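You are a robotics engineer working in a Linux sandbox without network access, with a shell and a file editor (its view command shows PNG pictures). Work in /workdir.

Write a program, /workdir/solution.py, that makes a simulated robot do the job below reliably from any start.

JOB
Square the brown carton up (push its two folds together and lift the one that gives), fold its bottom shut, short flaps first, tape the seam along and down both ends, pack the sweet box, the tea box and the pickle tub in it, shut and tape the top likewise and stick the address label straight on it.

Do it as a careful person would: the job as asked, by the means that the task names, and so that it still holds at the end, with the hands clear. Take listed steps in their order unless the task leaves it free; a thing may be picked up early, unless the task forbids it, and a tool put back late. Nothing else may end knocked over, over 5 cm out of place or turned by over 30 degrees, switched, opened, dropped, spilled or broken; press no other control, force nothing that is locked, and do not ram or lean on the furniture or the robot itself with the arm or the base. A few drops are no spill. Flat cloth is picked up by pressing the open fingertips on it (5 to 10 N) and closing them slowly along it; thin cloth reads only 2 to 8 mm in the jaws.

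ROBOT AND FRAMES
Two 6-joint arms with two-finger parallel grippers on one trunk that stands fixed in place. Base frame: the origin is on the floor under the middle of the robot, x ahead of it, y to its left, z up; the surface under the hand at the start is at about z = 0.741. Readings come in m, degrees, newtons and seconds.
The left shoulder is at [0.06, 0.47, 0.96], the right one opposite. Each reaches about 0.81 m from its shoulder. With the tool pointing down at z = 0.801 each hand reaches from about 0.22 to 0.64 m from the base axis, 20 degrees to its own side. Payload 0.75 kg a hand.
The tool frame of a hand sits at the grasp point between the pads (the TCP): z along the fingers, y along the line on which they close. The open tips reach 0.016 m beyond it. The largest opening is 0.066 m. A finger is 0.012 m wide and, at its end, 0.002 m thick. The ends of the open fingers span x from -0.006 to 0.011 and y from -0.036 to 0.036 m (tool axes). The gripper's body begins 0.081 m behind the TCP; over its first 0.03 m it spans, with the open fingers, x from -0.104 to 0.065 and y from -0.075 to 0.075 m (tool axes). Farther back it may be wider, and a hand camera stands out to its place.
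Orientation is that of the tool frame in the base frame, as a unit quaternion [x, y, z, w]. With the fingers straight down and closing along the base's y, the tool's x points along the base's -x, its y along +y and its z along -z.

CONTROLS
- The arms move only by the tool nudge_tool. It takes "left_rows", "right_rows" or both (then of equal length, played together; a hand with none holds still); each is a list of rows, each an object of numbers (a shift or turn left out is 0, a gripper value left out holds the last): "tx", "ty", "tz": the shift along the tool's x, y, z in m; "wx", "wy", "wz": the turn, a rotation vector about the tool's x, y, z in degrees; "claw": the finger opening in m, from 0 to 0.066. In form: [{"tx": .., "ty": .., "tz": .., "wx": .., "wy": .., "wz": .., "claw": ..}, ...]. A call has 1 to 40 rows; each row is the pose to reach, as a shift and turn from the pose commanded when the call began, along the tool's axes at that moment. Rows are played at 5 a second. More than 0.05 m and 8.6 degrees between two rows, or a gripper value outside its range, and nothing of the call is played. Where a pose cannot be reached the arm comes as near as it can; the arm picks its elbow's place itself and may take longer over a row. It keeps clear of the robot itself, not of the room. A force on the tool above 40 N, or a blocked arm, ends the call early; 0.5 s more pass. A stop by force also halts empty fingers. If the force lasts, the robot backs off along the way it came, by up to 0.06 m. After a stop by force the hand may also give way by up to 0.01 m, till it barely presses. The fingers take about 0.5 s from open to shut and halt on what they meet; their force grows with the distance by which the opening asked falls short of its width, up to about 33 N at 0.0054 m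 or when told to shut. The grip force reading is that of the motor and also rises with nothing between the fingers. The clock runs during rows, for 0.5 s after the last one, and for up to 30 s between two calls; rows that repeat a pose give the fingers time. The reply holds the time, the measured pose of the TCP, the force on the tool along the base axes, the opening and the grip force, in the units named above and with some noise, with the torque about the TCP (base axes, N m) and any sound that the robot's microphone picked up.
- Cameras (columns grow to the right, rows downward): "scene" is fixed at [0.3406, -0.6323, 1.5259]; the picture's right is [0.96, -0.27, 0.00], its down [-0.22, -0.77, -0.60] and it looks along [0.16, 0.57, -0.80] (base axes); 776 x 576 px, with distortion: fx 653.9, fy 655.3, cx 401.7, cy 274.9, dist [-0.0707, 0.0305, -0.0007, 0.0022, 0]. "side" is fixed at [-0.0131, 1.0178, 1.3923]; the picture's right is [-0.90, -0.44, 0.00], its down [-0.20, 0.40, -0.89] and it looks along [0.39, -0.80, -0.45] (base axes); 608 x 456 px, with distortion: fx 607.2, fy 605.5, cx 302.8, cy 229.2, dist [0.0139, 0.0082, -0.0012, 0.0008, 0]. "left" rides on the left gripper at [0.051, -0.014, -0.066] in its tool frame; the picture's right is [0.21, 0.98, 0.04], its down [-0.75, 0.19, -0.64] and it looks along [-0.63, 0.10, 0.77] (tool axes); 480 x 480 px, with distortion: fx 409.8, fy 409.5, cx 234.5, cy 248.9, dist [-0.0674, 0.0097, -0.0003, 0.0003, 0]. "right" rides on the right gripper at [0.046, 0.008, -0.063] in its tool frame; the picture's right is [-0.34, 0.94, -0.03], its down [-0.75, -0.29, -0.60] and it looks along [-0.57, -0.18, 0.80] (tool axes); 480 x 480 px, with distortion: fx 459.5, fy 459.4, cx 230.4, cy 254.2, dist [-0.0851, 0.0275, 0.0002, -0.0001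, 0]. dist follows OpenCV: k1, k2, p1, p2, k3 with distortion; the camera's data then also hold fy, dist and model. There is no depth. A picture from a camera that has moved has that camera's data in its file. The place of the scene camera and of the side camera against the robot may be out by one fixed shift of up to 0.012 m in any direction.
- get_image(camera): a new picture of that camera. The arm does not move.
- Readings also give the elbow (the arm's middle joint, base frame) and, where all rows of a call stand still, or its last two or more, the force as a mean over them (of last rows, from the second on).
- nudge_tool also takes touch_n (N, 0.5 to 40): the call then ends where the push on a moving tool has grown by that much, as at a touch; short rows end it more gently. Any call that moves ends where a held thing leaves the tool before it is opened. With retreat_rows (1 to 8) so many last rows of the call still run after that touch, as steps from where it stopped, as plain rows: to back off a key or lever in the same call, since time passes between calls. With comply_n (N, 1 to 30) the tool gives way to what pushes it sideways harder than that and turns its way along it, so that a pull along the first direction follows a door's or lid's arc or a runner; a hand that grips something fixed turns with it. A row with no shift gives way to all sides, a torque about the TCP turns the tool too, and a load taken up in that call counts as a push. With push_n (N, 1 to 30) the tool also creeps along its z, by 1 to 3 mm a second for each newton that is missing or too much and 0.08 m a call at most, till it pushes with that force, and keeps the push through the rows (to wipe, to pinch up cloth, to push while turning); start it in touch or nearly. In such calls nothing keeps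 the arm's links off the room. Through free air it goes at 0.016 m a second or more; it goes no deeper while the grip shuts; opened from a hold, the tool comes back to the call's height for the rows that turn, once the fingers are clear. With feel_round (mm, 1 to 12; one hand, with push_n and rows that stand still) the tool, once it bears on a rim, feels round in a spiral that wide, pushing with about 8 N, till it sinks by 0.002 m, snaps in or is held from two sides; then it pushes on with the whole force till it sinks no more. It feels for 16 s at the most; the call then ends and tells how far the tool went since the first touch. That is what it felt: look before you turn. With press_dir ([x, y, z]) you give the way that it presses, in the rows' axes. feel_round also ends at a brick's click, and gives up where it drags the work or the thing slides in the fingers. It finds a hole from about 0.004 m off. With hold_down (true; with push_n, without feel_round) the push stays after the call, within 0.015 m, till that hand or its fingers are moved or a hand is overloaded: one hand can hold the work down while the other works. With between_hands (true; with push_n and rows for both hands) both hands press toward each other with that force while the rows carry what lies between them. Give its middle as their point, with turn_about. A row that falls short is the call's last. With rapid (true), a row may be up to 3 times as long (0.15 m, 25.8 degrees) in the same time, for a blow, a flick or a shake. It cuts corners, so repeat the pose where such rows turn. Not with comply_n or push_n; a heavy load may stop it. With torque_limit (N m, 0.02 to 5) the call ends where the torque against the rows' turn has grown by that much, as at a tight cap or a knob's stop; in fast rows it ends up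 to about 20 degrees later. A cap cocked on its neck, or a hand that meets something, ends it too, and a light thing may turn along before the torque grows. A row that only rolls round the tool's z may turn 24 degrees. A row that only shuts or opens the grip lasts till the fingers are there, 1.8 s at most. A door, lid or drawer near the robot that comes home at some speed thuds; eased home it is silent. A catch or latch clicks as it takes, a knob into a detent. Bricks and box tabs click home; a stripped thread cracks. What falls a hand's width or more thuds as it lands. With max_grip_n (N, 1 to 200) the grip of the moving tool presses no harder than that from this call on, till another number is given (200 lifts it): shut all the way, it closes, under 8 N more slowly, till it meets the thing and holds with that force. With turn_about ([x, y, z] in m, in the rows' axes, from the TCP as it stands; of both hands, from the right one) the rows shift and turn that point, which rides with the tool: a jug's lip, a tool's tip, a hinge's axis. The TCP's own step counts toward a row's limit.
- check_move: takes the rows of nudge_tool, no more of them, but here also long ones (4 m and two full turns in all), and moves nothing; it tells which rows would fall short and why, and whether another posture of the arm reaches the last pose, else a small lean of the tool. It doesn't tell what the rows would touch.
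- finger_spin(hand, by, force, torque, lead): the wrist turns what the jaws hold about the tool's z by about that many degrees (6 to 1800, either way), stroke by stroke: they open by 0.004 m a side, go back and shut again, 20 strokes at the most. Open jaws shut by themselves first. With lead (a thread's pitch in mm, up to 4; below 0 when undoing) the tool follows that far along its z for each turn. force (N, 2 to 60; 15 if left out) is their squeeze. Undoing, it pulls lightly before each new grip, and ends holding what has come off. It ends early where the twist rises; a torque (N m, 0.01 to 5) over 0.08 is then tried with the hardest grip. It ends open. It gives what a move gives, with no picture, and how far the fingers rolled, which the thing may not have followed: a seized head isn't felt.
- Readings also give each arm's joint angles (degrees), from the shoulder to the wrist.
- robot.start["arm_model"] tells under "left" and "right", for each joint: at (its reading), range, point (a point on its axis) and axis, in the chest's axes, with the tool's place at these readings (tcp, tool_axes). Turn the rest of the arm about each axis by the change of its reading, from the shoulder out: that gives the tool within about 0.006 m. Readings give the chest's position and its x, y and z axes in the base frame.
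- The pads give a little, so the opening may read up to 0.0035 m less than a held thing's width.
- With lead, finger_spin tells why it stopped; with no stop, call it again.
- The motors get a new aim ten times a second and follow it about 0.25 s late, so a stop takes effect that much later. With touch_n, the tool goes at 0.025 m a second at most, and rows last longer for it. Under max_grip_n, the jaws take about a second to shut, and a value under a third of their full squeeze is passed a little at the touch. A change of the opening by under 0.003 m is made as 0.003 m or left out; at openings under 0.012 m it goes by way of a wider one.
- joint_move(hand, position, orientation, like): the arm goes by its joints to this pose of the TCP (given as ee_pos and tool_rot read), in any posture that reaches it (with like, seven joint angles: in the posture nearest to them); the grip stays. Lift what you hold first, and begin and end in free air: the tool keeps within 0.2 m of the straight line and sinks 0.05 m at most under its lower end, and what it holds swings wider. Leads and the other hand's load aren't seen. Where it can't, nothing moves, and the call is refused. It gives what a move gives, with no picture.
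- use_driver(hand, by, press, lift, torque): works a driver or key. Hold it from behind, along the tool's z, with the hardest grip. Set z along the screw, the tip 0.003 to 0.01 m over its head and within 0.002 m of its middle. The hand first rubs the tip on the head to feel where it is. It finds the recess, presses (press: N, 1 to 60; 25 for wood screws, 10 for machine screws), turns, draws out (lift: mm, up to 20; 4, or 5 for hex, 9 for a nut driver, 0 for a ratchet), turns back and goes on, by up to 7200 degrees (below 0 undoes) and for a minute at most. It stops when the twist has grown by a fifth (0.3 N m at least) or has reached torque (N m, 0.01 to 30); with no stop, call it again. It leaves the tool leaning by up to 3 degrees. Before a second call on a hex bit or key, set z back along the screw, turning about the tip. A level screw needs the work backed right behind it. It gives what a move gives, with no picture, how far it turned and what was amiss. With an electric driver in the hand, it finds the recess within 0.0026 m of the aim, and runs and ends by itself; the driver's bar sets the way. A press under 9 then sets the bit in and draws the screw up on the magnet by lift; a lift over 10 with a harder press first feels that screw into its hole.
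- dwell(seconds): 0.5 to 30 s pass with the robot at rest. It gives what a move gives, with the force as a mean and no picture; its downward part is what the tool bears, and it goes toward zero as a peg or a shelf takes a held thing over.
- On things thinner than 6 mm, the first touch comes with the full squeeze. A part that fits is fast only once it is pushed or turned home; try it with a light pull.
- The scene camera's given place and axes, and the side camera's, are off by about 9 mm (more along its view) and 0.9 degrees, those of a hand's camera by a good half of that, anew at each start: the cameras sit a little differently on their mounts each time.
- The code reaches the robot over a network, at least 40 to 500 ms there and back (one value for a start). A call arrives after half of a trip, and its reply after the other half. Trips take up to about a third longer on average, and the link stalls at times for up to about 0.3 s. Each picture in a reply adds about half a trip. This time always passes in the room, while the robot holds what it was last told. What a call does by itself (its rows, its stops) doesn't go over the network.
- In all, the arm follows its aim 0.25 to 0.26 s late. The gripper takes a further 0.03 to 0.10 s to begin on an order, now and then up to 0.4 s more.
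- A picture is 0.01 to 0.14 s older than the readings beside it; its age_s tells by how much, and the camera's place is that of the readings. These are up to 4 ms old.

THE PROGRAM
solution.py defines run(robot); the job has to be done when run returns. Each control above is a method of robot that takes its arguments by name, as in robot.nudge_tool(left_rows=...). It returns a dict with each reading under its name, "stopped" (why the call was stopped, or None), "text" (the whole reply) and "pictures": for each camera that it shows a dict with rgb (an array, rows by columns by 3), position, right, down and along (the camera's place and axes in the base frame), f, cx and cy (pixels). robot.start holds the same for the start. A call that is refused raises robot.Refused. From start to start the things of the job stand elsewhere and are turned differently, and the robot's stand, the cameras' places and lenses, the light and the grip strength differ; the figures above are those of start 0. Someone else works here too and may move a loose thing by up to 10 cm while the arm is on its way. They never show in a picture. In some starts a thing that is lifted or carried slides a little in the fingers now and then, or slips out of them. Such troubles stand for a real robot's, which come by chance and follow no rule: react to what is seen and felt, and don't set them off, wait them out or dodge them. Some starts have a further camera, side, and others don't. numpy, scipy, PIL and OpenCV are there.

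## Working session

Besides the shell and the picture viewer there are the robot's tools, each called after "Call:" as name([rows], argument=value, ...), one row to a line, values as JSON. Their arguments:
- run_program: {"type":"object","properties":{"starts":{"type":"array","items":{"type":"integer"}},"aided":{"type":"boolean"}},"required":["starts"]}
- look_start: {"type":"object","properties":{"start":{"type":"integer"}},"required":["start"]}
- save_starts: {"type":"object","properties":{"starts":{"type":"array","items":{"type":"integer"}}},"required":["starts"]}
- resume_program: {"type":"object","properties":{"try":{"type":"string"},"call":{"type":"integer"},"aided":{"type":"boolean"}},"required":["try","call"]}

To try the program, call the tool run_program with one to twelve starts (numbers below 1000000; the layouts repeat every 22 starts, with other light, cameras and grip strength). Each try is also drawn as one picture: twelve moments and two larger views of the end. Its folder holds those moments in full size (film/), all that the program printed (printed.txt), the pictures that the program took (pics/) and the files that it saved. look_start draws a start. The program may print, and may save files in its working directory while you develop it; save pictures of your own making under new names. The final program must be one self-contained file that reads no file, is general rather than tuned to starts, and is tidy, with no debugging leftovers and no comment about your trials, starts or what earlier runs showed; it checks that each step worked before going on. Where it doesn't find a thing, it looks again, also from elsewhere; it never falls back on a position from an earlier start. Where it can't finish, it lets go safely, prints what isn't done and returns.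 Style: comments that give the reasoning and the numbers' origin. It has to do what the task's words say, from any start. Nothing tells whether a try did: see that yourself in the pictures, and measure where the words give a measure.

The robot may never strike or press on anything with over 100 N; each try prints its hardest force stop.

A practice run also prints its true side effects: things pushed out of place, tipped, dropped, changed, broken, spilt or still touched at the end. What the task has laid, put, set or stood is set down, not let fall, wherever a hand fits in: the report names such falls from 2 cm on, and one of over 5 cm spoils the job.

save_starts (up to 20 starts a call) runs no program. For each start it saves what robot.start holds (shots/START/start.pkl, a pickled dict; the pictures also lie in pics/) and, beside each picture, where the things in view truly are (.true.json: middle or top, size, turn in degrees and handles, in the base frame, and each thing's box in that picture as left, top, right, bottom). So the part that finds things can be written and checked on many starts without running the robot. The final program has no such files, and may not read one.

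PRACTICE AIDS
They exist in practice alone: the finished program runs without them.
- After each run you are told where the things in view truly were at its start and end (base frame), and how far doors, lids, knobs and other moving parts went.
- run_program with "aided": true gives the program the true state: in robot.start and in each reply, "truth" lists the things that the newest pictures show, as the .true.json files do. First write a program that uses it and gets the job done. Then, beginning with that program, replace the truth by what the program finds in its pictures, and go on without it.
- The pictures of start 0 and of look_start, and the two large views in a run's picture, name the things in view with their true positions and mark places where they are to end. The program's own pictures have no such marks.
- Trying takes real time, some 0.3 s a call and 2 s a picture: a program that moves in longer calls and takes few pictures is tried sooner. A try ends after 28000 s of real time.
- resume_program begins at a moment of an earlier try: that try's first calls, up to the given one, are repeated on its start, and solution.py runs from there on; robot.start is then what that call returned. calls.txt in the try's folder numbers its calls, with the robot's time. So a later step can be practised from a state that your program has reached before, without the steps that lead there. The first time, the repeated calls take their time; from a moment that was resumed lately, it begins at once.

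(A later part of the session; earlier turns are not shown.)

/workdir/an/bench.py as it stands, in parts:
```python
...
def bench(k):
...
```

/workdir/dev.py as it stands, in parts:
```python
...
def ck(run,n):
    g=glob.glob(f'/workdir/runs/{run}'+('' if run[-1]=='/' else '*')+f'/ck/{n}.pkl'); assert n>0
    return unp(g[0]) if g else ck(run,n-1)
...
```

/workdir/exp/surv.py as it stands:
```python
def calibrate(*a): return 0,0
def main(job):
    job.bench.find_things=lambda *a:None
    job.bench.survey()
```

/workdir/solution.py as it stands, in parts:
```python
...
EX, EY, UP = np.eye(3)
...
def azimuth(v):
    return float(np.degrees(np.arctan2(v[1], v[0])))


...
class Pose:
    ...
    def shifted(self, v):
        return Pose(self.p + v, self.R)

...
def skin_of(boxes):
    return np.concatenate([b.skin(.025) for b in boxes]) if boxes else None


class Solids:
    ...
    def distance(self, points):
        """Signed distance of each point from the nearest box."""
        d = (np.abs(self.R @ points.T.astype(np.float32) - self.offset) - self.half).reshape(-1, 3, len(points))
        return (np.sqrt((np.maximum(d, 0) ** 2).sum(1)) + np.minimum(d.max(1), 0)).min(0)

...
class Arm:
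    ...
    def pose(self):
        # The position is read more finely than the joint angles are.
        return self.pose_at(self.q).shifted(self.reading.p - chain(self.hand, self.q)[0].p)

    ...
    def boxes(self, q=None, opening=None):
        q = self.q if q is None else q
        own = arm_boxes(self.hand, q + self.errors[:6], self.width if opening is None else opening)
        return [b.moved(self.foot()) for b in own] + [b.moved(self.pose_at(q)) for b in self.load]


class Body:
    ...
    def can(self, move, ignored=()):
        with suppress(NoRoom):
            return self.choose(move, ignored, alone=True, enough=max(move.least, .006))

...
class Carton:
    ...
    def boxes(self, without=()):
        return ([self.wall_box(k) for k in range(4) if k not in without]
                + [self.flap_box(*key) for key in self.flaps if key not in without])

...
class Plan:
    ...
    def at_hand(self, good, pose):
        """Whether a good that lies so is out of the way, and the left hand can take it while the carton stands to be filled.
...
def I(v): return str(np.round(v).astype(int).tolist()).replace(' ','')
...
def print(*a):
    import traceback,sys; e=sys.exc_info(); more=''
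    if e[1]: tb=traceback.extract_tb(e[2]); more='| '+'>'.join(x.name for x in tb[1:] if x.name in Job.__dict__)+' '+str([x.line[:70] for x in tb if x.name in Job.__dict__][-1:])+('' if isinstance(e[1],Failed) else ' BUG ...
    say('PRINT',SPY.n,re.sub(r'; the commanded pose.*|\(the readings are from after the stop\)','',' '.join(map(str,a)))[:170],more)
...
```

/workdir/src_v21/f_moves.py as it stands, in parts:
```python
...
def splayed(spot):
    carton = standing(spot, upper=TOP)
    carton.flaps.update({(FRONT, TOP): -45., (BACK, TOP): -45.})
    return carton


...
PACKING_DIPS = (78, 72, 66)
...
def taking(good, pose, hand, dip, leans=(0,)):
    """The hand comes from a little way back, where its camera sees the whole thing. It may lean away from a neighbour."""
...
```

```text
truly, parts that move: brown carton left bottom flap turns from 90 (shut) to 0 (open) degrees: 0 at the start, 0 to 0 on the way, 0 at the end; brown carton front bottom flap turns from 90 (shut) to 0 (open) degrees: 0 at the start, 0 to 0 on the way, 0 at the end; brown carton left wall turns from 90 (shut) to 0 (open) degrees: 2 at the start, 2 to 2 on the way, 2 at the end; brown carton back bottom flap turns from 90 (shut) to 0 (open) degrees: 0 at the start, 0 to 0 on the way, 0 at the end; brown carton right bottom flap turns from 90 (shut) to 0 (open) degrees: -0 at the start, -0 to -0 on the way, -0 at the end; brown carton back wall turns from 90 (shut) to 0 (open) degrees: 178 at the start, 178 to 178 on the way, 178 at the end; brown carton left top flap turns from 90 (shut) to 0 (open) degrees: 0 at the start, 0 to 0 on the way, 0 at the end; brown carton right wall turns from 90 (shut) to 0 (open) degrees: 2 at the start, 2 to 2 on the way, 2 at the end

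start 500: the program ran to its end; ended at 4 s after 3 calls; force stops 0; side effects: none; picture: runs/104_start500/film.png
truly, at the start (base frame, m): brown carton middle [0.504, -0.144, 0.734], turned -103.0 degrees; sweet box middle [0.345, 0.173, 0.75], turned -94.0 degrees; brown carton inside top [0.461, -0.134, 0.811], turned -103.0 degrees; tea box middle [0.336, 0.026, 0.752], turned -63.0 degrees; pickle tub middle [0.407, 0.035, 0.752], turned 170.0 degrees; address label middle [0.514, 0.153, 0.808], turned -80.0 degrees; brown carton front bottom flap middle [0.418, -0.124, 0.734], turned to 0.0 degrees (shut 90.0, open 0.0); brown carton left bottom flap middle [0.428, -0.095, 0.741], turned to 0.0 degrees (shut 90.0, open 0.0); brown carton back bottom flap middle [0.384, -0.27, 0.743], turned to 0.0 degrees (shut 90.0, open 0.0); label feeder middle [0.539, 0.158, 0.77], turned -80.0 degrees; brown carton right bottom flap middle [0.381, -0.3, 0.737], turned to -0.0 degrees (shut 90.0, open 0.0); brown carton left wall middle [0.511, -0.114, 0.741], turned to 2.0 degrees (shut 90.0, open 0.0); brown carton back wall middle [0.471, -0.29, 0.743], turned to 178.0 degrees (shut 90.0, open 0.0); brown carton right wall middle [0.464, -0.319, 0.737], turned to 2.0 degrees (shut 90.0, open 0.0); brown carton left top flap middle [0.594, -0.133, 0.741], turned to 0.0 degrees (shut 90.0, open 0.0); brown carton front top flap middle [0.591, -0.164, 0.734], turned to 0.0 degrees (shut 90.0, open 0.0)
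truly, at the end (base frame, m): brown carton middle [0.504, -0.144, 0.734], turned -103.0 degrees; sweet box middle [0.345, 0.173, 0.75], turned -94.0 degrees; brown carton inside top [0.461, -0.134, 0.811], turned -103.0 degrees; tea box middle [0.336, 0.026, 0.752], turned -63.0 degrees; pickle tub middle [0.407, 0.035, 0.752], turned 170.0 degrees; address label middle [0.514, 0.153, 0.808], turned -80.0 degrees; brown carton front bottom flap middle [0.418, -0.124, 0.734], turned to 0.0 degrees (shut 90.0, open 0.0); brown carton left bottom flap middle [0.428, -0.095, 0.741], turned to 0.0 degrees (shut 90.0, open 0.0); brown carton back bottom flap middle [0.384, -0.27, 0.743], turned to 0.0 degrees (shut 90.0, open 0.0); brown carton right bottom flap middle [0.381, -0.3, 0.737], turned to -0.0 degrees (shut 90.0, open 0.0); brown carton left wall middle [0.511, -0.114, 0.741], turned to 2.0 degrees (shut 90.0, open 0.0); brown carton back wall middle [0.471, -0.29, 0.743], turned to 178.0 degrees (shut 90.0, open 0.0); brown carton right wall middle [0.464, -0.319, 0.737], turned to 2.0 degrees (shut 90.0, open 0.0); brown carton left top flap middle [0.594, -0.133, 0.741], turned to 0.0 degrees (shut 90.0, open 0.0); brown carton front top flap middle [0.591, -0.164, 0.734], turned to 0.0 degrees (shut 90.0, open 0.0); brown carton back top flap middle [0.557, -0.31, 0.743], turned to 0.0 degrees (shut 90.0, open 0.0)
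truly, parts that move: brown carton front bottom flap turns from 90 (shut) to 0 (open) degrees: 0 at the start, 0 to 0 on the way, 0 at the end; brown carton left bottom flap turns from 90 (shut) to 0 (open) degrees: 0 at the start, 0 to 0 on the way, 0 at the end; brown carton back bottom flap turns from 90 (shut) to 0 (open) degrees: 0 at the start, 0 to 0 on the way, 0 at the end; brown carton right bottom flap turns from 90 (shut) to 0 (open) degrees: -0 at the start, -0 to -0 on the way, -0 at the end; brown carton left wall turns from 90 (shut) to 0 (open) degrees: 2 at the start, 2 to 2 on the way, 2 at the end; brown carton back wall turns from 90 (shut) to 0 (open) degrees: 178 at the start, 178 to 178 on the way, 178 at the end; brown carton right wall turns from 90 (shut) to 0 (open) degrees: 2 at the start, 2 to 2 on the way, 2 at the end; brown carton left top flap turns from 90 (shut) to 0 (open) degrees: 0 at the start, 0 to 0 on the way, 0 at the end

start 501: the program ran to its end; ended at 3 s after 3 calls; force stops 0; side effects: none; picture: runs/104_start501/film.png
truly, at the start (base frame, m): brown carton middle [0.452, -0.067, 0.74], turned -89.0 degrees; sweet box middle [0.442, 0.296, 0.755], turned -154.0 degrees; brown carton inside top [0.407, -0.068, 0.816], turned -89.0 degrees; tea box middle [0.465, 0.159, 0.757], turned -175.0 degrees; pickle tub middle [0.319, 0.185, 0.761], turned -138.0 degrees; address label middle [0.585, 0.188, 0.813], turned -82.0 degrees; brown carton left bottom flap middle [0.367, -0.038, 0.746], turned to 0.0 degrees (shut 90.0, open 0.0); brown carton front bottom flap middle [0.363, -0.069, 0.74], turned to 0.0 degrees (shut 90.0, open 0.0); label feeder middle [0.611, 0.192, 0.775],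 turned -82.0 degrees; brown carton back bottom flap middle [0.365, -0.218, 0.749], turned to 0.0 degrees (shut 90.0, open 0.0); brown carton left wall middle [0.452, -0.037, 0.746], turned to 2.0 degrees (shut 90.0, open 0.0); brown carton right bottom flap middle [0.369, -0.248, 0.742], turned to -0.0 degrees (shut 90.0, open 0.0); brown carton back wall middle [0.454, -0.217, 0.749], turned to 178.0 degrees (shut 90.0, open 0.0); brown carton left top flap middle [0.537, -0.036, 0.746], turned to 0.0 degrees (shut 90.0, open 0.0); brown carton right wall middle [0.454, -0.248, 0.742], turned to 2.0 degrees (shut 90.0, open 0.0); roti cloth middle [0.448, 0.586, 0.756], its own corners [[0.449, 0.63, 0.738], [0.481, 0.568, 0.738], [0.391, 0.512, 0.74], [0.404, 0.628, 0.769]], 17% lying open
truly, at the end (base frame, m): brown carton middle [0.452, -0.067, 0.74], turned -89.0 degrees; sweet box middle [0.442, 0.296, 0.755], turned -154.0 degrees; brown carton inside top [0.407, -0.068, 0.816], turned -89.0 degrees; tea box middle [0.465, 0.159, 0.757], turned -175.0 degrees; pickle tub middle [0.319, 0.185, 0.761], turned -138.0 degrees; address label middle [0.585, 0.188, 0.813], turned -82.0 degrees; brown carton left bottom flap middle [0.367, -0.038, 0.746], turned to 0.0 degrees (shut 90.0, open 0.0); brown carton front bottom flap middle [0.363, -0.069, 0.74], turned to 0.0 degrees (shut 90.0, open 0.0); brown carton back bottom flap middle [0.365, -0.218, 0.749], turned to 0.0 degrees (shut 90.0, open 0.0); brown carton left wall middle [0.452, -0.037, 0.746], turned to 2.0 degrees (shut 90.0, open 0.0); brown carton right bottom flap middle [0.369, -0.248, 0.742], turned to -0.0 degrees (shut 90.0, open 0.0); brown carton back wall middle [0.454, -0.217, 0.749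], turned to 178.0 degrees (shut 90.0, open 0.0); brown carton left top flap middle [0.537, -0.036, 0.746], turned to 0.0 degrees (shut 90.0, open 0.0); brown carton right wall middle [0.454, -0.248, 0.742], turned to 2.0 degrees (shut 90.0, open 0.0); brown carton front top flap middle [0.541, -0.066, 0.74], turned to 0.0 degrees (shut 90.0, open 0.0); brown carton back top flap middle [0.543, -0.216, 0.749], turned to 0.0 degrees (shut 90.0, open 0.0)
truly, parts that move: brown carton left bottom flap turns from 90 (shut) to 0 (open) degrees: 0 at the start, 0 to 0 on the way, 0 at the end; brown carton front bottom flap turns from 90 (shut) to 0 (open) degrees: 0 at the start, 0 to 0 on the way, 0 at the end; brown carton back bottom flap turns from 90 (shut) to 0 (open) degrees: 0 at the start, 0 to 0 on the way, 0 at the end; brown carton left wall turns from 90 (shut) to 0 (open) degrees: 2 at the start, 2 to 2 on the way, 2 at the end; brown carton right bottom flap turns from 90 (shut) to 0 (open) degrees: -0 at the start, -0 to -0 on the way, -0 at the end; brown carton back wall turns from 90 (shut) to 0 (open) degrees: 178 at the start, 178 to 178 on the way, 178 at the end; brown carton left top flap turns from 90 (shut) to 0 (open) degrees: 0 at the start, 0 to 0 on the way, 0 at the end; brown carton right wall turns from 90 (shut) to 0 (open) degrees: 2 at the start, 2 to 2 on the way, 2 at the end

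start 502: the program ran to its end; ended at 3 s after 3 calls; force stops 0; side effects: none; picture: runs/104_start502/film.png
truly, at the start (base frame, m): brown carton middle [0.46, -0.062, 0.735], turned -84.0 degrees; sweet box middle [0.465, 0.12, 0.751], turned 128.0 degrees; brown carton inside top [0.416, -0.067, 0.812], turned -84.0 degrees; tea box middle [0.392, 0.31, 0.753], turned -70.0 degrees; pickle tub middle [0.324, 0.171, 0.755], turned -152.0 degrees; address label middle [0.587, 0.162, 0.809], turned -79.0 degrees; brown carton left bottom flap middle [0.372, -0.041, 0.742], turned to 0.0 degrees (shut 90.0, open 0.0); brown carton front bottom flap middle [0.372, -0.071, 0.735], turned to 0.0 degrees (shut 90.0, open 0.0); brown carton left wall middle [0.457, -0.032, 0.742], turned to 2.0 degrees (shut 90.0, open 0.0); brown carton back bottom flap middle [0.387, -0.22, 0.744], turned to 0.0 degrees (shut 90.0, open 0.0); brown carton right bottom flap middle [0.394, -0.25, 0.738], turned to -0.0 degrees (shut 90.0, open 0.0); brown carton back wall middle [0.475, -0.211, 0.744], turned to 178.0 degrees (shut 90.0, open 0.0); brown carton left top flap middle [0.542, -0.024, 0.742], turned to 0.0 degrees (shut 90.0, open 0.0); brown carton front top flap middle [0.548, -0.053, 0.735], turned to 0.0 degrees (shut 90.0, open 0.0); brown carton back top flap middle [0.563, -0.202, 0.744], turned to 0.0 degrees (shut 90.0, open 0.0); red tape gun middle [0.444, -0.412, 0.762], turned 59.0 degrees
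truly, at the end (base frame, m): brown carton middle [0.46, -0.062, 0.735], turned -84.0 degrees; sweet box middle [0.465, 0.12, 0.751], turned 128.0 degrees; brown carton inside top [0.416, -0.067, 0.812], turned -84.0 degrees; tea box middle [0.392, 0.31, 0.753], turned -70.0 degrees; pickle tub middle [0.324, 0.171, 0.755], turned -152.0 degrees; address label middle [0.587, 0.162, 0.809], turned -79.0 degrees; brown carton left bottom flap middle [0.372, -0.041, 0.742], turned to 0.0 degrees (shut 90.0, open 0.0); brown carton front bottom flap middle [0.372, -0.071, 0.735], turned to 0.0 degrees (shut 90.0, open 0.0); brown carton left wall middle [0.457, -0.032, 0.742], turned to 2.0 degrees (shut 90.0, open 0.0); brown carton back bottom flap middle [0.387, -0.22, 0.744], turned to 0.0 degrees (shut 90.0, open 0.0); brown carton right bottom flap middle [0.394, -0.25, 0.738], turned to -0.0 degrees (shut 90.0, open 0.0); brown carton back wall middle [0.475, -0.211, 0.744], turned to 178.0 degrees (shut 90.0, open 0.0); brown carton left top flap middle [0.542, -0.024, 0.742], turned to 0.0 degrees (shut 90.0, open 0.0); brown carton front top flap middle [0.548, -0.053, 0.735], turned to 0.0 degrees (shut 90.0, open 0.0); brown carton back top flap middle [0.563, -0.202, 0.744], turned to 0.0 degrees (shut 90.0, open 0.0); red tape gun middle [0.444, -0.412, 0.762], turned 59.0 degrees
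truly, parts that move: brown carton left bottom flap turns from 90 (shut) to 0 (open) degrees: 0 at the start, 0 to 0 on the way, 0 at the end; brown carton front bottom flap turns from 90 (shut) to 0 (open) degrees: 0 at the start, 0 to 0 on the way, 0 at the end; brown carton left wall turns from 90 (shut) to 0 (open) degrees: 2 at the start, 2 to 2 on the way, 2 at the end; brown carton back bottom flap turns from 90 (shut) to 0 (open) degrees: 0 at the start, 0 to 0 on the way, 0 at the end; brown carton right bottom flap turns from 90 (shut) to 0 (open) degrees: -0 at the start, -0 to -0 on the way, -0 at the end; brown carton back wall turns from 90 (shut) to 0 (open) degrees: 178 at the start, 178 to 178 on the way, 178 at the end; brown carton left top flap turns from 90 (shut) to 0 (open) degrees: 0 at the start, 0 to 0 on the way, 0 at the end; brown carton front top flap turns from 90 (shut) to 0 (open) degrees: 0 at the start, 0 to 0 on the way, 0 at the end

start 503: the program ran to its end; ended at 4 s after 3 calls; force stops 0; side effects: none; picture: runs/104_start503/film.png
truly, at the start (base frame, m): brown carton middle [0.456, -0.063, 0.734], turned -60.0 degrees; sweet box middle [0.429, 0.203, 0.752], turned 83.0 degrees; brown carton inside top [0.417, -0.085, 0.811], turned -60.0 degrees; tea box middle [0.333, 0.299, 0.754], turned 93.0 degrees; pickle tub middle [0.31, 0.132, 0.755], turned -151.0 degrees; address label middle [0.572, 0.173, 0.808], turned -80.0 degrees; brown carton left bottom flap middle [0.367, -0.079, 0.741], turned to 0.0 degrees (shut 90.0, open 0.0); brown carton front bottom flap middle [0.379, -0.107, 0.734], turned to 0.0 degrees (shut 90.0, open 0.0); brown carton left wall middle [0.44, -0.037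, 0.741], turned to 2.0 degrees (shut 90.0, open 0.0); brown carton back bottom flap middle [0.453, -0.237, 0.743], turned to 0.0 degrees (shut 90.0, open 0.0); label feeder middle [0.598, 0.177, 0.77], turned -80.0 degrees; brown carton back wall middle [0.53, -0.192, 0.743], turned to 178.0 degrees (shut 90.0, open 0.0); brown carton right bottom flap middle [0.472, -0.261, 0.737], turned to -0.0 degrees (shut 90.0, open 0.0); brown carton left top flap middle [0.514, 0.006, 0.741], turned to 0.0 degrees (shut 90.0, open 0.0); brown carton front top flap middle [0.532, -0.018, 0.734], turned to 0.0 degrees (shut 90.0, open 0.0); roti cloth middle [0.426, 0.519, 0.751], its own corners [[0.424, 0.563, 0.733], [0.46, 0.504, 0.733], [0.376, 0.441, 0.735], [0.379, 0.558, 0.763]], 17% lying open
truly, at the end (base frame, m): sweet box middle [0.429, 0.203, 0.752], turned 83.0 degrees; brown carton inside top [0.417, -0.085, 0.811], turned -60.0 degrees; tea box middle [0.333, 0.299, 0.754], turned 93.0 degrees; pickle tub middle [0.31, 0.132, 0.755], turned -151.0 degrees; address label middle [0.572, 0.173, 0.808], turned -80.0 degrees; brown carton left bottom flap middle [0.367, -0.079, 0.741], turned to 0.0 degrees (shut 90.0, open 0.0); brown carton front bottom flap middle [0.379, -0.107, 0.734], turned to 0.0 degrees (shut 90.0, open 0.0); brown carton left wall middle [0.44, -0.037, 0.741], turned to 2.0 degrees (shut 90.0, open 0.0); brown carton back bottom flap middle [0.453, -0.237, 0.743], turned to 0.0 degrees (shut 90.0, open 0.0); brown carton back wall middle [0.53, -0.192, 0.743], turned to 178.0 degrees (shut 90.0, open 0.0); brown carton right bottom flap middle [0.472, -0.261, 0.737], turned to -0.0 degrees (shut 90.0, open 0.0); brown carton left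 top flap middle [0.514, 0.006, 0.741], turned to 0.0 degrees (shut 90.0, open 0.0); brown carton front top flap middle [0.532, -0.018, 0.734], turned to 0.0 degrees (shut 90.0, open 0.0); brown carton right wall middle [0.546, -0.219, 0.737], turned to 2.0 degrees (shut 90.0, open 0.0); brown carton back top flap middle [0.607, -0.148, 0.743], turned to 0.0 degrees (shut 90.0, open 0.0); brown carton right top flap middle [0.619, -0.176, 0.737], turned to -0.0 degrees (shut 90.0, open 0.0)
truly, parts that move: brown carton left bottom flap turns from 90 (shut) to 0 (open) degrees: 0 at the start, 0 to 0 on the way, 0 at the end; brown carton front bottom flap turns from 90 (shut) to 0 (open) degrees: 0 at the start, 0 to 0 on the way, 0 at the end; brown carton left wall turns from 90 (shut) to 0 (open) degrees: 2 at the start, 2 to 2 on the way, 2 at the end; brown carton back bottom flap turns from 90 (shut) to 0 (open) degrees: 0 at the start, 0 to 0 on the way, 0 at the end; brown carton back wall turns from 90 (shut) to 0 (open) degrees: 178 at the start, 178 to 178 on the way, 178 at the end; brown carton right bottom flap turns from 90 (shut) to 0 (open) degrees: -0 at the start, -0 to -0 on the way, -0 at the end; brown carton left top flap turns from 90 (shut) to 0 (open) degrees: 0 at the start, 0 to 0 on the way, 0 at the end; brown carton front top flap turns from 90 (shut) to 0 (open) degrees: 0 at the start, 0 to 0 on the way, 0 at the end

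start 504: the program ran to its end; ended at 3 s after 3 calls; force stops 0; side effects: none; picture: runs/104_start504/film.png
truly, at the start (base frame, m): brown carton middle [0.361, -0.283, 0.733], turned -121.0 degrees; sweet box middle [0.32, -0.027, 0.748], turned 55.0 degrees; brown carton inside top [0.323, -0.26, 0.809], turned -121.0 degrees; tea box middle [0.398, -0.07, 0.75], turned -12.0 degrees; pickle tub middle [0.434, 0.127, 0.751], turned -97.0 degrees; address label middle [0.55, -0.024, 0.806], turned -84.0 degrees; brown carton back top flap middle [0.359, -0.457, 0.742], turned to 0.0 degrees (shut 90.0, open 0.0); brown carton back wall middle [0.283, -0.411, 0.742], turned to 178.0 degrees (shut 90.0, open 0.0); brown carton front top flap middle [0.437, -0.329, 0.733], turned to 0.0 degrees (shut 90.0, open 0.0); brown carton left top flap middle [0.449, -0.301, 0.739], turned to 0.0 degrees (shut 90.0, open 0.0); brown carton left wall middle [0.376, -0.257, 0.739], turned to 2.0 degrees (shut 90.0, open 0.0); red tape gun middle [0.37, -0.64, 0.76], turned 4.0 degrees; brown carton back bottom flap middle [0.207, -0.365, 0.742], turned to 0.0 degrees (shut 90.0, open 0.0); roti cloth middle [0.509, 0.331, 0.749], its own corners [[0.521, 0.373, 0.731], [0.536, 0.305, 0.731], [0.435, 0.273, 0.733], [0.477, 0.383, 0.762]], 17% lying open; brown carton front bottom flap middle [0.285, -0.237, 0.733], turned to 0.0 degrees (shut 90.0, open 0.0); brown carton left bottom flap middle [0.304, -0.213, 0.739], turned to 0.0 degrees (shut 90.0, open 0.0)
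truly, at the end (base frame, m): brown carton middle [0.361, -0.283, 0.733], turned -121.0 degrees; sweet box middle [0.32, -0.027, 0.748], turned 55.0 degrees; brown carton inside top [0.323, -0.26, 0.809], turned -121.0 degrees; tea box middle [0.398, -0.07, 0.75], turned -12.0 degrees; pickle tub middle [0.434, 0.127, 0.751], turned -97.0 degrees; address label middle [0.55, -0.024, 0.806], turned -84.0 degrees; brown carton back top flap middle [0.359, -0.457, 0.742], turned to 0.0 degrees (shut 90.0, open 0.0); brown carton back wall middle [0.283, -0.411, 0.742], turned to 178.0 degrees (shut 90.0, open 0.0); brown carton front top flap middle [0.437, -0.329, 0.733], turned to 0.0 degrees (shut 90.0, open 0.0); brown carton left top flap middle [0.449, -0.301, 0.739], turned to 0.0 degrees (shut 90.0, open 0.0); brown carton left wall middle [0.376, -0.257, 0.739], turned to 2.0 degrees (shut 90.0, open 0.0); red tape gun middle [0.37, -0.64, 0.76], turned 4.0 degrees; brown carton back bottom flap middle [0.207, -0.365, 0.742], turned to 0.0 degrees (shut 90.0, open 0.0); brown carton front bottom flap middle [0.285, -0.237, 0.733], turned to 0.0 degrees (shut 90.0, open 0.0); brown carton left bottom flap middle [0.304, -0.213, 0.739], turned to 0.0 degrees (shut 90.0, open 0.0); leaflet middle [0.702, -0.426, 0.864], turned -100.0 degrees
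truly, parts that move: brown carton back top flap turns from 90 (shut) to 0 (open) degrees: 0 at the start, 0 to 0 on the way, 0 at the end; brown carton back wall turns from 90 (shut) to 0 (open) degrees: 178 at the start, 178 to 178 on the way, 178 at the end; brown carton front top flap turns from 90 (shut) to 0 (open) degrees: 0 at the start, 0 to 0 on the way, 0 at the end; brown carton left top flap turns from 90 (shut) to 0 (open) degrees: 0 at the start, 0 to 0 on the way, 0 at the end; brown carton left wall turns from 90 (shut) to 0 (open) degrees: 2 at the start, 2 to 2 on the way, 2 at the end; brown carton back bottom flap turns from 90 (shut) to 0 (open) degrees: 0 at the start, 0 to 0 on the way, 0 at the end; brown carton front bottom flap turns from 90 (shut) to 0 (open) degrees: 0 at the start, 0 to 0 on the way, 0 at the end; brown carton left bottom flap turns from 90 (shut) to 0 (open) degrees: 0 at the start, 0 to 0 on the way, 0 at the end

start 505: the program ran to its end; ended at 3 s after 3 calls; force stops 0; side effects: none; picture: runs/104_start505/film.png
truly, at the start (base frame, m): brown carton middle [0.412, -0.101, 0.74], turned -104.0 degrees; sweet box middle [0.361, 0.136, 0.755], turned 71.0 degrees; brown carton inside top [0.368, -0.089, 0.817], turned -104.0 degrees; tea box middle [0.436, 0.068, 0.757], turned -66.0 degrees; pickle tub middle [0.507, 0.195, 0.759], turned 113.0 degrees; address label middle [0.586, 0.118, 0.813], turned -104.0 degrees; brown carton back bottom flap middle [0.288, -0.224, 0.749], turned to 0.0 degrees (shut 90.0, open 0.0); brown carton front bottom flap middle [0.326, -0.078, 0.74], turned to 0.0 degrees (shut 90.0, open 0.0); brown carton left bottom flap middle [0.337, -0.05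, 0.747], turned to 0.0 degrees (shut 90.0, open 0.0); brown carton back wall middle [0.374, -0.246, 0.749], turned to 178.0 degrees (shut 90.0, open 0.0); brown carton left wall middle [0.419, -0.071, 0.747], turned to 2.0 degrees (shut 90.0, open 0.0); brown carton right bottom flap middle [0.285, -0.254, 0.743], turned to -0.0 degrees (shut 90.0, open 0.0); label feeder middle [0.612, 0.111, 0.776], turned -104.0 degrees; brown carton back top flap middle [0.46, -0.268, 0.749], turned to 0.0 degrees (shut 90.0, open 0.0); brown carton left top flap middle [0.501, -0.093, 0.747], turned to 0.0 degrees (shut 90.0, open 0.0); brown carton front top flap middle [0.498, -0.123, 0.74], turned to 0.0 degrees (shut 90.0, open 0.0)
truly, at the end (base frame, m): brown carton middle [0.412, -0.101, 0.74], turned -104.0 degrees; sweet box middle [0.361, 0.136, 0.755], turned 71.0 degrees; brown carton inside top [0.368, -0.089, 0.817], turned -104.0 degrees; tea box middle [0.436, 0.068, 0.757], turned -66.0 degrees; pickle tub middle [0.507, 0.195, 0.759], turned 113.0 degrees; address label middle [0.586, 0.118, 0.813], turned -104.0 degrees; brown carton back bottom flap middle [0.288, -0.224, 0.749], turned to 0.0 degrees (shut 90.0, open 0.0); brown carton front bottom flap middle [0.326, -0.078, 0.74], turned to 0.0 degrees (shut 90.0, open 0.0); brown carton left bottom flap middle [0.337, -0.05, 0.747], turned to 0.0 degrees (shut 90.0, open 0.0); brown carton back wall middle [0.374, -0.246, 0.749], turned to 178.0 degrees (shut 90.0, open 0.0); brown carton left wall middle [0.419, -0.071, 0.747], turned to 2.0 degrees (shut 90.0, open 0.0); brown carton right bottom flap middle [0.285, -0.254, 0.743], turned to -0.0 degrees (shut 90.0, open 0.0); brown carton back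 top flap middle [0.46, -0.268, 0.749], turned to 0.0 degrees (shut 90.0, open 0.0); brown carton left top flap middle [0.501, -0.093, 0.747], turned to 0.0 degrees (shut 90.0, open 0.0); brown carton front top flap middle [0.498, -0.123, 0.74], turned to 0.0 degrees (shut 90.0, open 0.0); red tape gun middle [0.347, -0.479, 0.767], turned 13.0 degrees
truly, parts that move: brown carton back bottom flap turns from 90 (shut) to 0 (open) degrees: 0 at the start, 0 to 0 on the way, 0 at the end; brown carton front bottom flap turns from 90 (shut) to 0 (open) degrees: 0 at the start, 0 to 0 on the way, 0 at the end; brown carton left bottom flap turns from 90 (shut) to 0 (open) degrees: 0 at the start, 0 to 0 on the way, 0 at the end; brown carton back wall turns from 90 (shut) to 0 (open) degrees: 178 at the start, 178 to 178 on the way, 178 at the end; brown carton left wall turns from 90 (shut) to 0 (open) degrees: 2 at the start, 2 to 2 on the way, 2 at the end; brown carton right bottom flap turns from 90 (shut) to 0 (open) degrees: -0 at the start, -0 to -0 on the way, -0 at the end; brown carton back top flap turns from 90 (shut) to 0 (open) degrees: 0 at the start, 0 to 0 on the way, 0 at the end; brown carton left top flap turns from 90 (shut) to 0 (open) degrees: 0 at the start, 0 to 0 on the way, 0 at the end

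start 506: the program ran to its end; ended at 3 s after 3 calls; force stops 0; side effects: none; picture: runs/104_start506/film.png
truly, at the start (base frame, m): brown carton middle [0.477, -0.1, 0.743], turned -93.0 degrees; sweet box middle [0.367, 0.255, 0.76], turned -28.0 degrees; brown carton inside top [0.432, -0.098, 0.82], turned -93.0 degrees; tea box middle [0.37, 0.083, 0.762], turned 177.0 degrees; pickle tub middle [0.48, 0.294, 0.761], turned -135.0 degrees; address label middle [0.605, 0.148, 0.816], turned -93.0 degrees; brown carton front bottom flap middle [0.388, -0.096, 0.743], turned to 0.0 degrees (shut 90.0, open 0.0); brown carton left bottom flap middle [0.394, -0.066, 0.75], turned to 0.0 degrees (shut 90.0, open 0.0); brown carton back bottom flap middle [0.38, -0.245, 0.752], turned to 0.0 degrees (shut 90.0, open 0.0); brown carton left wall middle [0.478, -0.07, 0.75], turned to 2.0 degrees (shut 90.0, open 0.0); brown carton right bottom flap middle [0.383, -0.276, 0.746], turned to -0.0 degrees (shut 90.0, open 0.0); brown carton back wall middle [0.469, -0.25, 0.752], turned to 178.0 degrees (shut 90.0, open 0.0); brown carton right wall middle [0.467, -0.28, 0.746], turned to 2.0 degrees (shut 90.0, open 0.0); brown carton left top flap middle [0.563, -0.075, 0.75], turned to 0.0 degrees (shut 90.0, open 0.0); brown carton front top flap middle [0.566, -0.105, 0.743], turned to 0.0 degrees (shut 90.0, open 0.0); brown carton back top flap middle [0.558, -0.255, 0.752], turned to 0.0 degrees (shut 90.0, open 0.0)
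truly, at the end (base frame, m): brown carton middle [0.477, -0.1, 0.743], turned -93.0 degrees; sweet box middle [0.367, 0.255, 0.76], turned -28.0 degrees; brown carton inside top [0.432, -0.098, 0.82], turned -93.0 degrees; tea box middle [0.37, 0.083, 0.762], turned 177.0 degrees; pickle tub middle [0.48, 0.294, 0.761], turned -135.0 degrees; address label middle [0.605, 0.148, 0.816], turned -93.0 degrees; brown carton front bottom flap middle [0.388, -0.096, 0.743], turned to 0.0 degrees (shut 90.0, open 0.0); brown carton left bottom flap middle [0.394, -0.066, 0.75], turned to 0.0 degrees (shut 90.0, open 0.0); brown carton back bottom flap middle [0.38, -0.245, 0.752], turned to 0.0 degrees (shut 90.0, open 0.0); brown carton left wall middle [0.478, -0.07, 0.75], turned to 2.0 degrees (shut 90.0, open 0.0); brown carton right bottom flap middle [0.383, -0.276, 0.746], turned to -0.0 degrees (shut 90.0, open 0.0); brown carton back wall middle [0.469, -0.25, 0.752], turned to 178.0 degrees (shut 90.0, open 0.0); brown carton right wall middle [0.467, -0.28, 0.746], turned to 2.0 degrees (shut 90.0, open 0.0); brown carton left top flap middle [0.563, -0.075, 0.75], turned to 0.0 degrees (shut 90.0, open 0.0); brown carton front top flap middle [0.566, -0.105, 0.743], turned to 0.0 degrees (shut 90.0, open 0.0); brown carton back top flap middle [0.558, -0.255, 0.752], turned to 0.0 degrees (shut 90.0, open 0.0)
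truly, parts that move: brown carton front bottom flap turns from 90 (shut) to 0 (open) degrees: 0 at the start, 0 to 0 on the way, 0 at the end; brown carton left bottom flap turns from 90 (shut) to 0 (open) degrees: 0 at the start, 0 to 0 on the way, 0 at the end; brown carton back bottom flap turns from 90 (shut) to 0 (open) degrees: 0 at the start, 0 to 0 on the way, 0 at the end; brown carton left wall turns from 90 (shut) to 0 (open) degrees: 2 at the start, 2 to 2 on the way, 2 at the end; brown carton right bottom flap turns from 90 (shut) to 0 (open) degrees: -0 at the start, -0 to -0 on the way, -0 at the end; brown carton back wall turns from 90 (shut) to 0 (open) degrees: 178 at the start, 178 to 178 on the way, 178 at the end; brown carton right wall turns from 90 (shut) to 0 (open) degrees: 2 at the start, 2 to 2 on the way, 2 at the end; brown carton left top flap turns from 90 (shut) to 0 (open) degrees: 0 at the start, 0 to 0 on the way, 0 at the end

start 507: the program ran to its end; ended at 3 s after 3 calls; force stops 0; side effects: none; picture: runs/104_start507/film.png
truly, at the start (base frame, m): brown carton middle [0.397, -0.095, 0.746], turned -72.0 degrees; sweet box middle [0.304, 0.261, 0.762], turned -81.0 degrees; brown carton inside top [0.354, -0.108, 0.823], turned -72.0 degrees; tea box middle [0.324, 0.076, 0.764], turned 108.0 degrees; pickle tub middle [0.422, 0.242, 0.765], turned -98.0 degrees; address label middle [0.512, 0.143, 0.82], turned -92.0 degrees; brown carton left wall middle [0.388, -0.066, 0.753], turned to 2.0 degrees (shut 90.0, open 0.0); brown carton front bottom flap middle [0.312, -0.122, 0.746], turned to 0.0 degrees (shut 90.0, open 0.0); brown carton left bottom flap middle [0.307, -0.092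, 0.753], turned to 0.0 degrees (shut 90.0, open 0.0); brown carton back wall middle [0.442, -0.238, 0.756], turned to 178.0 degrees (shut 90.0, open 0.0); brown carton back bottom flap middle [0.357, -0.265, 0.756], turned to 0.0 degrees (shut 90.0, open 0.0); brown carton front top flap middle [0.482, -0.068, 0.746], turned to 0.0 degrees (shut 90.0, open 0.0); brown carton left top flap middle [0.469, -0.041, 0.753], turned to 0.0 degrees (shut 90.0, open 0.0); brown carton right wall middle [0.451, -0.267, 0.749], turned to 2.0 degrees (shut 90.0, open 0.0); brown carton right bottom flap middle [0.37, -0.292, 0.749], turned to -0.0 degrees (shut 90.0, open 0.0); brown carton back top flap middle [0.527, -0.211, 0.756], turned to 0.0 degrees (shut 90.0, open 0.0)
truly, at the end (base frame, m): brown carton middle [0.397, -0.095, 0.746], turned -72.0 degrees; sweet box middle [0.304, 0.261, 0.762], turned -81.0 degrees; brown carton inside top [0.354, -0.108, 0.823], turned -72.0 degrees; tea box middle [0.324, 0.076, 0.764], turned 108.0 degrees; pickle tub middle [0.422, 0.242, 0.765], turned -98.0 degrees; address label middle [0.512, 0.143, 0.82], turned -92.0 degrees; brown carton left wall middle [0.388, -0.066, 0.753], turned to 2.0 degrees (shut 90.0, open 0.0); brown carton front bottom flap middle [0.312, -0.122, 0.746], turned to 0.0 degrees (shut 90.0, open 0.0); brown carton left bottom flap middle [0.307, -0.092, 0.753], turned to 0.0 degrees (shut 90.0, open 0.0); brown carton back wall middle [0.442, -0.238, 0.756], turned to 178.0 degrees (shut 90.0, open 0.0); brown carton back bottom flap middle [0.357, -0.265, 0.756], turned to 0.0 degrees (shut 90.0, open 0.0); brown carton front top flap middle [0.482, -0.068, 0.746], turned to 0.0 degrees (shut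 90.0, open 0.0); brown carton left top flap middle [0.469, -0.041, 0.753], turned to 0.0 degrees (shut 90.0, open 0.0); brown carton right wall middle [0.451, -0.267, 0.749], turned to 2.0 degrees (shut 90.0, open 0.0); brown carton right bottom flap middle [0.37, -0.292, 0.749], turned to -0.0 degrees (shut 90.0, open 0.0); brown carton back top flap middle [0.527, -0.211, 0.756], turned to 0.0 degrees (shut 90.0, open 0.0)
truly, parts that move: brown carton left wall turns from 90 (shut) to 0 (open) degrees: 2 at the start, 2 to 2 on the way, 2 at the end; brown carton front bottom flap turns from 90 (shut) to 0 (open) degrees: 0 at the start, 0 to 0 on the way, 0 at the end; brown carton left bottom flap turns from 90 (shut) to 0 (open) degrees: 0 at the start, 0 to 0 on the way, 0 at the end; brown carton back wall turns from 90 (shut) to 0 (open) degrees: 178 at the start, 178 to 178 on the way, 178 at the end; brown carton back bottom flap turns from 90 (shut) to 0 (open) degrees: 0 at the start, 0 to 0 on the way, 0 at the end; brown carton front top flap turns from 90 (shut) to 0 (open) degrees: 0 at the start, 0 to 0 on the way, 0 at the end; brown carton left top flap turns from 90 (shut) to 0 (open) degrees: 0 at the start, 0 to 0 on the way, 0 at the end; brown carton right wall turns from 90 (shut) to 0 (open) degrees: 2 at the start, 2 to 2 on the way, 2 at the end

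start 514: the program ran to its end; ended at 3 s after 3 calls; force stops 0; side effects: none; picture: runs/104_start514/film.png
truly, at the start (base frame, m): brown carton middle [0.351, -0.248, 0.743], turned -106.0 degrees; sweet box middle [0.34, 0.116, 0.759], turned 96.0 degrees; brown carton inside top [0.308, -0.235, 0.82], turned -106.0 degrees; tea box middle [0.413, 0.008, 0.761], turned 146.0 degrees; pickle tub middle [0.288, -0.042, 0.764], turned -104.0 degrees; address label middle [0.539, -0.07, 0.817], turned -96.0 degrees; brown carton back top flap middle [0.395, -0.416, 0.752], turned to 0.0 degrees (shut 90.0, open 0.0); brown carton back wall middle [0.31, -0.392, 0.752], turned to 178.0 degrees (shut 90.0, open 0.0); brown carton right top flap middle [0.383, -0.444, 0.746], turned to -0.0 degrees (shut 90.0, open 0.0); brown carton right wall middle [0.301, -0.421, 0.746], turned to 2.0 degrees (shut 90.0, open 0.0); leaflet middle [0.577, -0.415, 0.874], turned -99.0 degrees; brown carton back bottom flap middle [0.224, -0.367, 0.752], turned to 0.0 degrees (shut 90.0, open 0.0); brown carton front top flap middle [0.436, -0.272, 0.743], turned to 0.0 degrees (shut 90.0, open 0.0); brown carton left top flap middle [0.441, -0.242, 0.75], turned to 0.0 degrees (shut 90.0, open 0.0); brown carton left wall middle [0.359, -0.219, 0.75], turned to 2.0 degrees (shut 90.0, open 0.0); brown carton front bottom flap middle [0.266, -0.223, 0.743], turned to 0.0 degrees (shut 90.0, open 0.0)
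truly, at the end (base frame, m): brown carton middle [0.351, -0.248, 0.743], turned -106.0 degrees; sweet box middle [0.34, 0.116, 0.759], turned 96.0 degrees; brown carton inside top [0.308, -0.235, 0.82], turned -106.0 degrees; tea box middle [0.413, 0.008, 0.761], turned 146.0 degrees; pickle tub middle [0.288, -0.042, 0.764], turned -104.0 degrees; address label middle [0.539, -0.07, 0.817], turned -96.0 degrees; brown carton back top flap middle [0.395, -0.416, 0.752], turned to 0.0 degrees (shut 90.0, open 0.0); brown carton back wall middle [0.31, -0.392, 0.752], turned to 178.0 degrees (shut 90.0, open 0.0); brown carton right top flap middle [0.383, -0.444, 0.746], turned to -0.0 degrees (shut 90.0, open 0.0); brown carton right wall middle [0.301, -0.421, 0.746], turned to 2.0 degrees (shut 90.0, open 0.0); leaflet middle [0.577, -0.415, 0.874], turned -99.0 degrees; brown carton back bottom flap middle [0.224, -0.367, 0.752], turned to 0.0 degrees (shut 90.0, open 0.0); brown carton front top flap middle [0.436, -0.272, 0.743], turned to 0.0 degrees (shut 90.0, open 0.0); brown carton left top flap middle [0.441, -0.242, 0.75], turned to 0.0 degrees (shut 90.0, open 0.0); brown carton left wall middle [0.359, -0.219, 0.75], turned to 2.0 degrees (shut 90.0, open 0.0); brown carton front bottom flap middle [0.266, -0.223, 0.743], turned to 0.0 degrees (shut 90.0, open 0.0)
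truly, parts that move: brown carton back top flap turns from 90 (shut) to 0 (open) degrees: 0 at the start, 0 to 0 on the way, 0 at the end; brown carton back wall turns from 90 (shut) to 0 (open) degrees: 178 at the start, 178 to 178 on the way, 178 at the end; brown carton right top flap turns from 90 (shut) to 0 (open) degrees: -0 at the start, -0 to -0 on the way, -0 at the end; brown carton right wall turns from 90 (shut) to 0 (open) degrees: 2 at the start, 2 to 2 on the way, 2 at the end; brown carton back bottom flap turns from 90 (shut) to 0 (open) degrees: 0 at the start, 0 to 0 on the way, 0 at the end; brown carton front top flap turns from 90 (shut) to 0 (open) degrees: 0 at the start, 0 to 0 on the way, 0 at the end; brown carton left top flap turns from 90 (shut) to 0 (open) degrees: 0 at the start, 0 to 0 on the way, 0 at the end; brown carton left wall turns from 90 (shut) to 0 (open) degrees: 2 at the start, 2 to 2 on the way, 2 at the end
```

```bash
cd /workdir && cat runs/104_start204/log.txt | cut -c1-500; cat runs/104_start204/printed.txt | head -5 | cut -c1-300; grep -n "^def main\|^def calibrate" solution.py
```

```text
EXC 3 AttributeError("Can't get local object 'main.<locals>.<lambda>'") survey>look>begin_why>begin>go>swing>turn_joints>note_ck | [] os.makedirs('ck',exist_ok=True); r=self.robot; self.robot=None; pickle.dump((SPY.n,SPY.T,JOB),open(f'ck/{SPY.n}.pkl','wb')); self.robot=r
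real 5
1202:def calibrate(body, views, guess):
3195:def main(job):
3230:def calibrate(*a): return 0,0
3231:def main(job):
```

```bash
cd /workdir && cp final_v21.py solution.py; sed -i 's/job.bench.find_things=/Bench.find_things=/' exp/surv.py; cat > /tmp/t.py <<'E'
from dev import *
for n in (121,141,160):
    J=ck('103_start360/',n)[2]; g=J.bench.goods[0]; P=J.plan; b=J.body
    print(n,I(g.pose.p*1e3),round(azimuth(g.pose.R[:,0])),I(g.size*1e3),'gap',round(P.keep_out.distance(skin_of(g.boxes(g.pose))).min(),4),P.at_hand(g,g.pose),P.at_hand(g,g.pose.shifted([0,0,0])))
    b.things['carton']=splayed(P.fill.shifted(.01*EY)).boxes(); print([(d,b.can(taking(g,g.pose,'left',d))) for d in (78,75,*PACKING_DIPS)])
E
./py /tmp/t.py; grep -n "PACKING_DIPS =\|TAKING_DIPS =\|^LEANS" src/*.py; grep -n "^def taking(" -A14 src/f_moves.py
```

```text
121 [525,168,741] -68 [94,52,36] gap 0.0427 False True
[(78, (array([[ 0.45,  0.6 ,  1.44,  0.19,  1.01, -0.75],
       [ 0.48,  0.68,  1.34,  0.19,  1.01, -0.71],
       [ 0.51,  0.77,  1.24,  0.18,  1.02, -0.68],
       [ 0.51,  0.83,  1.25,  0.19,  0.95, -0.69]]), [<dev.Pose object at 0x7fb47a9fedb0>, <dev.Pose object at 0x7fb47a9fe690>, <dev.Pose object at 0x7fb47a9fdbb0>])), (75, None), (78, (array([[ 0.45,  0.6 ,  1.44,  0.19,  1.01, -0.75],
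       [ 0.48,  0.68,  1.34,  0.19,  1.01, -0.71],
       [ 0.51,  0.77,  1.24,  0.18,  1.02, -0.68],
       [ 0.51,  0.83,  1.25,  0.19,  0.95, -0.69]]), [<dev.Pose object at 0x7fb47a9fecf0>, <dev.Pose object at 0x7fb47a9fde50>, <dev.Pose object at 0x7fb47a9fdf70>])), (72, None), (66, (array([[ 0.39,  0.52,  1.63,  0.46,  0.79, -1.02],
       [ 0.43,  0.61,  1.54,  0.45,  0.78, -0.97],
       [ 0.46,  0.69,  1.44,  0.43,  0.78, -0.92],
       [ 0.46,  0.76,  1.44,  0.47,  0.71, -0.97]]), [<dev.Pose object at 0x7fb47a9febd0>, <dev.Pose object at 0x7fb47a9feb70>, <dev.Pose object at 0x7fb47a9fee10>]))]
141 [525,168,741] -68 [94,52,36] gap 0.0427 False True
[(78, (array([[ 0.45,  0.6 ,  1.44,  0.19,  1.01, -0.75],
       [ 0.48,  0.68,  1.34,  0.19,  1.01, -0.71],
       [ 0.51,  0.77,  1.24,  0.18,  1.02, -0.68],
       [ 0.51,  0.83,  1.25,  0.19,  0.95, -0.69]]), [<dev.Pose object at 0x7fb47aac7290>, <dev.Pose object at 0x7fb47aac5f70>, <dev.Pose object at 0x7fb47aac6db0>])), (75, None), (78, (array([[ 0.45,  0.6 ,  1.44,  0.19,  1.01, -0.75],
       [ 0.48,  0.68,  1.34,  0.19,  1.01, -0.71],
       [ 0.51,  0.77,  1.24,  0.18,  1.02, -0.68],
       [ 0.51,  0.83,  1.25,  0.19,  0.95, -0.69]]), [<dev.Pose object at 0x7fb47aac7530>, <dev.Pose object at 0x7fb47aac5eb0>, <dev.Pose object at 0x7fb47aac6d50>])), (72, None), (66, (array([[ 0.39,  0.52,  1.63,  0.46,  0.79, -1.02],
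       [ 0.43,  0.61,  1.54,  0.45,  0.78, -0.97],
       [ 0.46,  0.69,  1.44,  0.43,  0.78, -0.92],
       [ 0.46,  0.76,  1.44,  0.47,  0.71, -0.97]]), [<dev.Pose object at 0x7fb47aac6690>, <dev.Pose object at 0x7fb47aac7fb0>, <dev.Pose object at 0x7fb47aac5670>]))]
160 [525,168,741] -68 [95,52,36] gap 0.0427 False True
[(78, (array([[ 0.45,  0.6 ,  1.44,  0.19,  1.01, -0.75],
       [ 0.48,  0.68,  1.34,  0.19,  1.01, -0.71],
       [ 0.51,  0.77,  1.24,  0.18,  1.02, -0.68],
       [ 0.51,  0.83,  1.25,  0.19,  0.95, -0.69]]), [<dev.Pose object at 0x7fb47a8a5a30>, <dev.Pose object at 0x7fb47a8a77d0>, <dev.Pose object at 0x7fb47a8a75f0>])), (75, None), (78, (array([[ 0.45,  0.6 ,  1.44,  0.19,  1.01, -0.75],
       [ 0.48,  0.68,  1.34,  0.19,  1.01, -0.71],
       [ 0.51,  0.77,  1.24,  0.18,  1.02, -0.68],
       [ 0.51,  0.83,  1.25,  0.19,  0.95, -0.69]]), [<dev.Pose object at 0x7fb47a8a70b0>, <dev.Pose object at 0x7fb47a8a5610>, <dev.Pose object at 0x7fb47a8a6090>])), (72, None), (66, (array([[ 0.39,  0.52,  1.63,  0.46,  0.79, -1.02],
       [ 0.43,  0.61,  1.54,  0.45,  0.78, -0.97],
       [ 0.46,  0.69,  1.44,  0.43,  0.78, -0.92],
       [ 0.46,  0.76,  1.44,  0.47,  0.71, -0.97]]), [<dev.Pose object at 0x7fb47a8a54f0>, <dev.Pose object at 0x7fb47a8a6570>, <dev.Pose object at 0x7fb47a8a6c30>]))]
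src/f_moves.py:391:TAKING_DIPS = (75, 62, 50, 40)          # the flatter the hand, the farther it reaches
src/f_moves.py:392:PACKING_DIPS = (78, 72, 66)
src/f_moves.py:393:LEANS = (0, 10, -10, 18, -18)
406:def taking(good, pose, hand, dip, leans=(0,)):
407-    """The hand comes from a little way back, where its camera sees the whole thing. It may lean away from a neighbour."""
408-    options = []
409-    for same, lean in itertools.product(alike(good, pose), leans):
410-        hold = same @ good_hold(good, dip).turned(EX, lean, UP * (good.size[2] - .019))
411-        options.append((abs(lean) * .002, [lifted(hold, .07).shifted(-.04 * (sind(dip) + cosd(dip)) * same.R[:, 0]), lifted(hold, .035), hold]))
412-    return Move(hand, OPEN, options, [good.name], ['table'], least=0.)
413-
414-
415-def packing(lid, good, place, dips=PACKING_DIPS, least=-.006):
416-    """Place -1 and 1 are the carton's ends, 0 its middle. The goods go along the right wall, which leaves room for the camera.
417-
418-    The gripper is nearly as wide as the carton is long, so it leans to set a packet down at an end, on its inner edge first.
419-    It may brush the flaps, which yield.
420-    """
```

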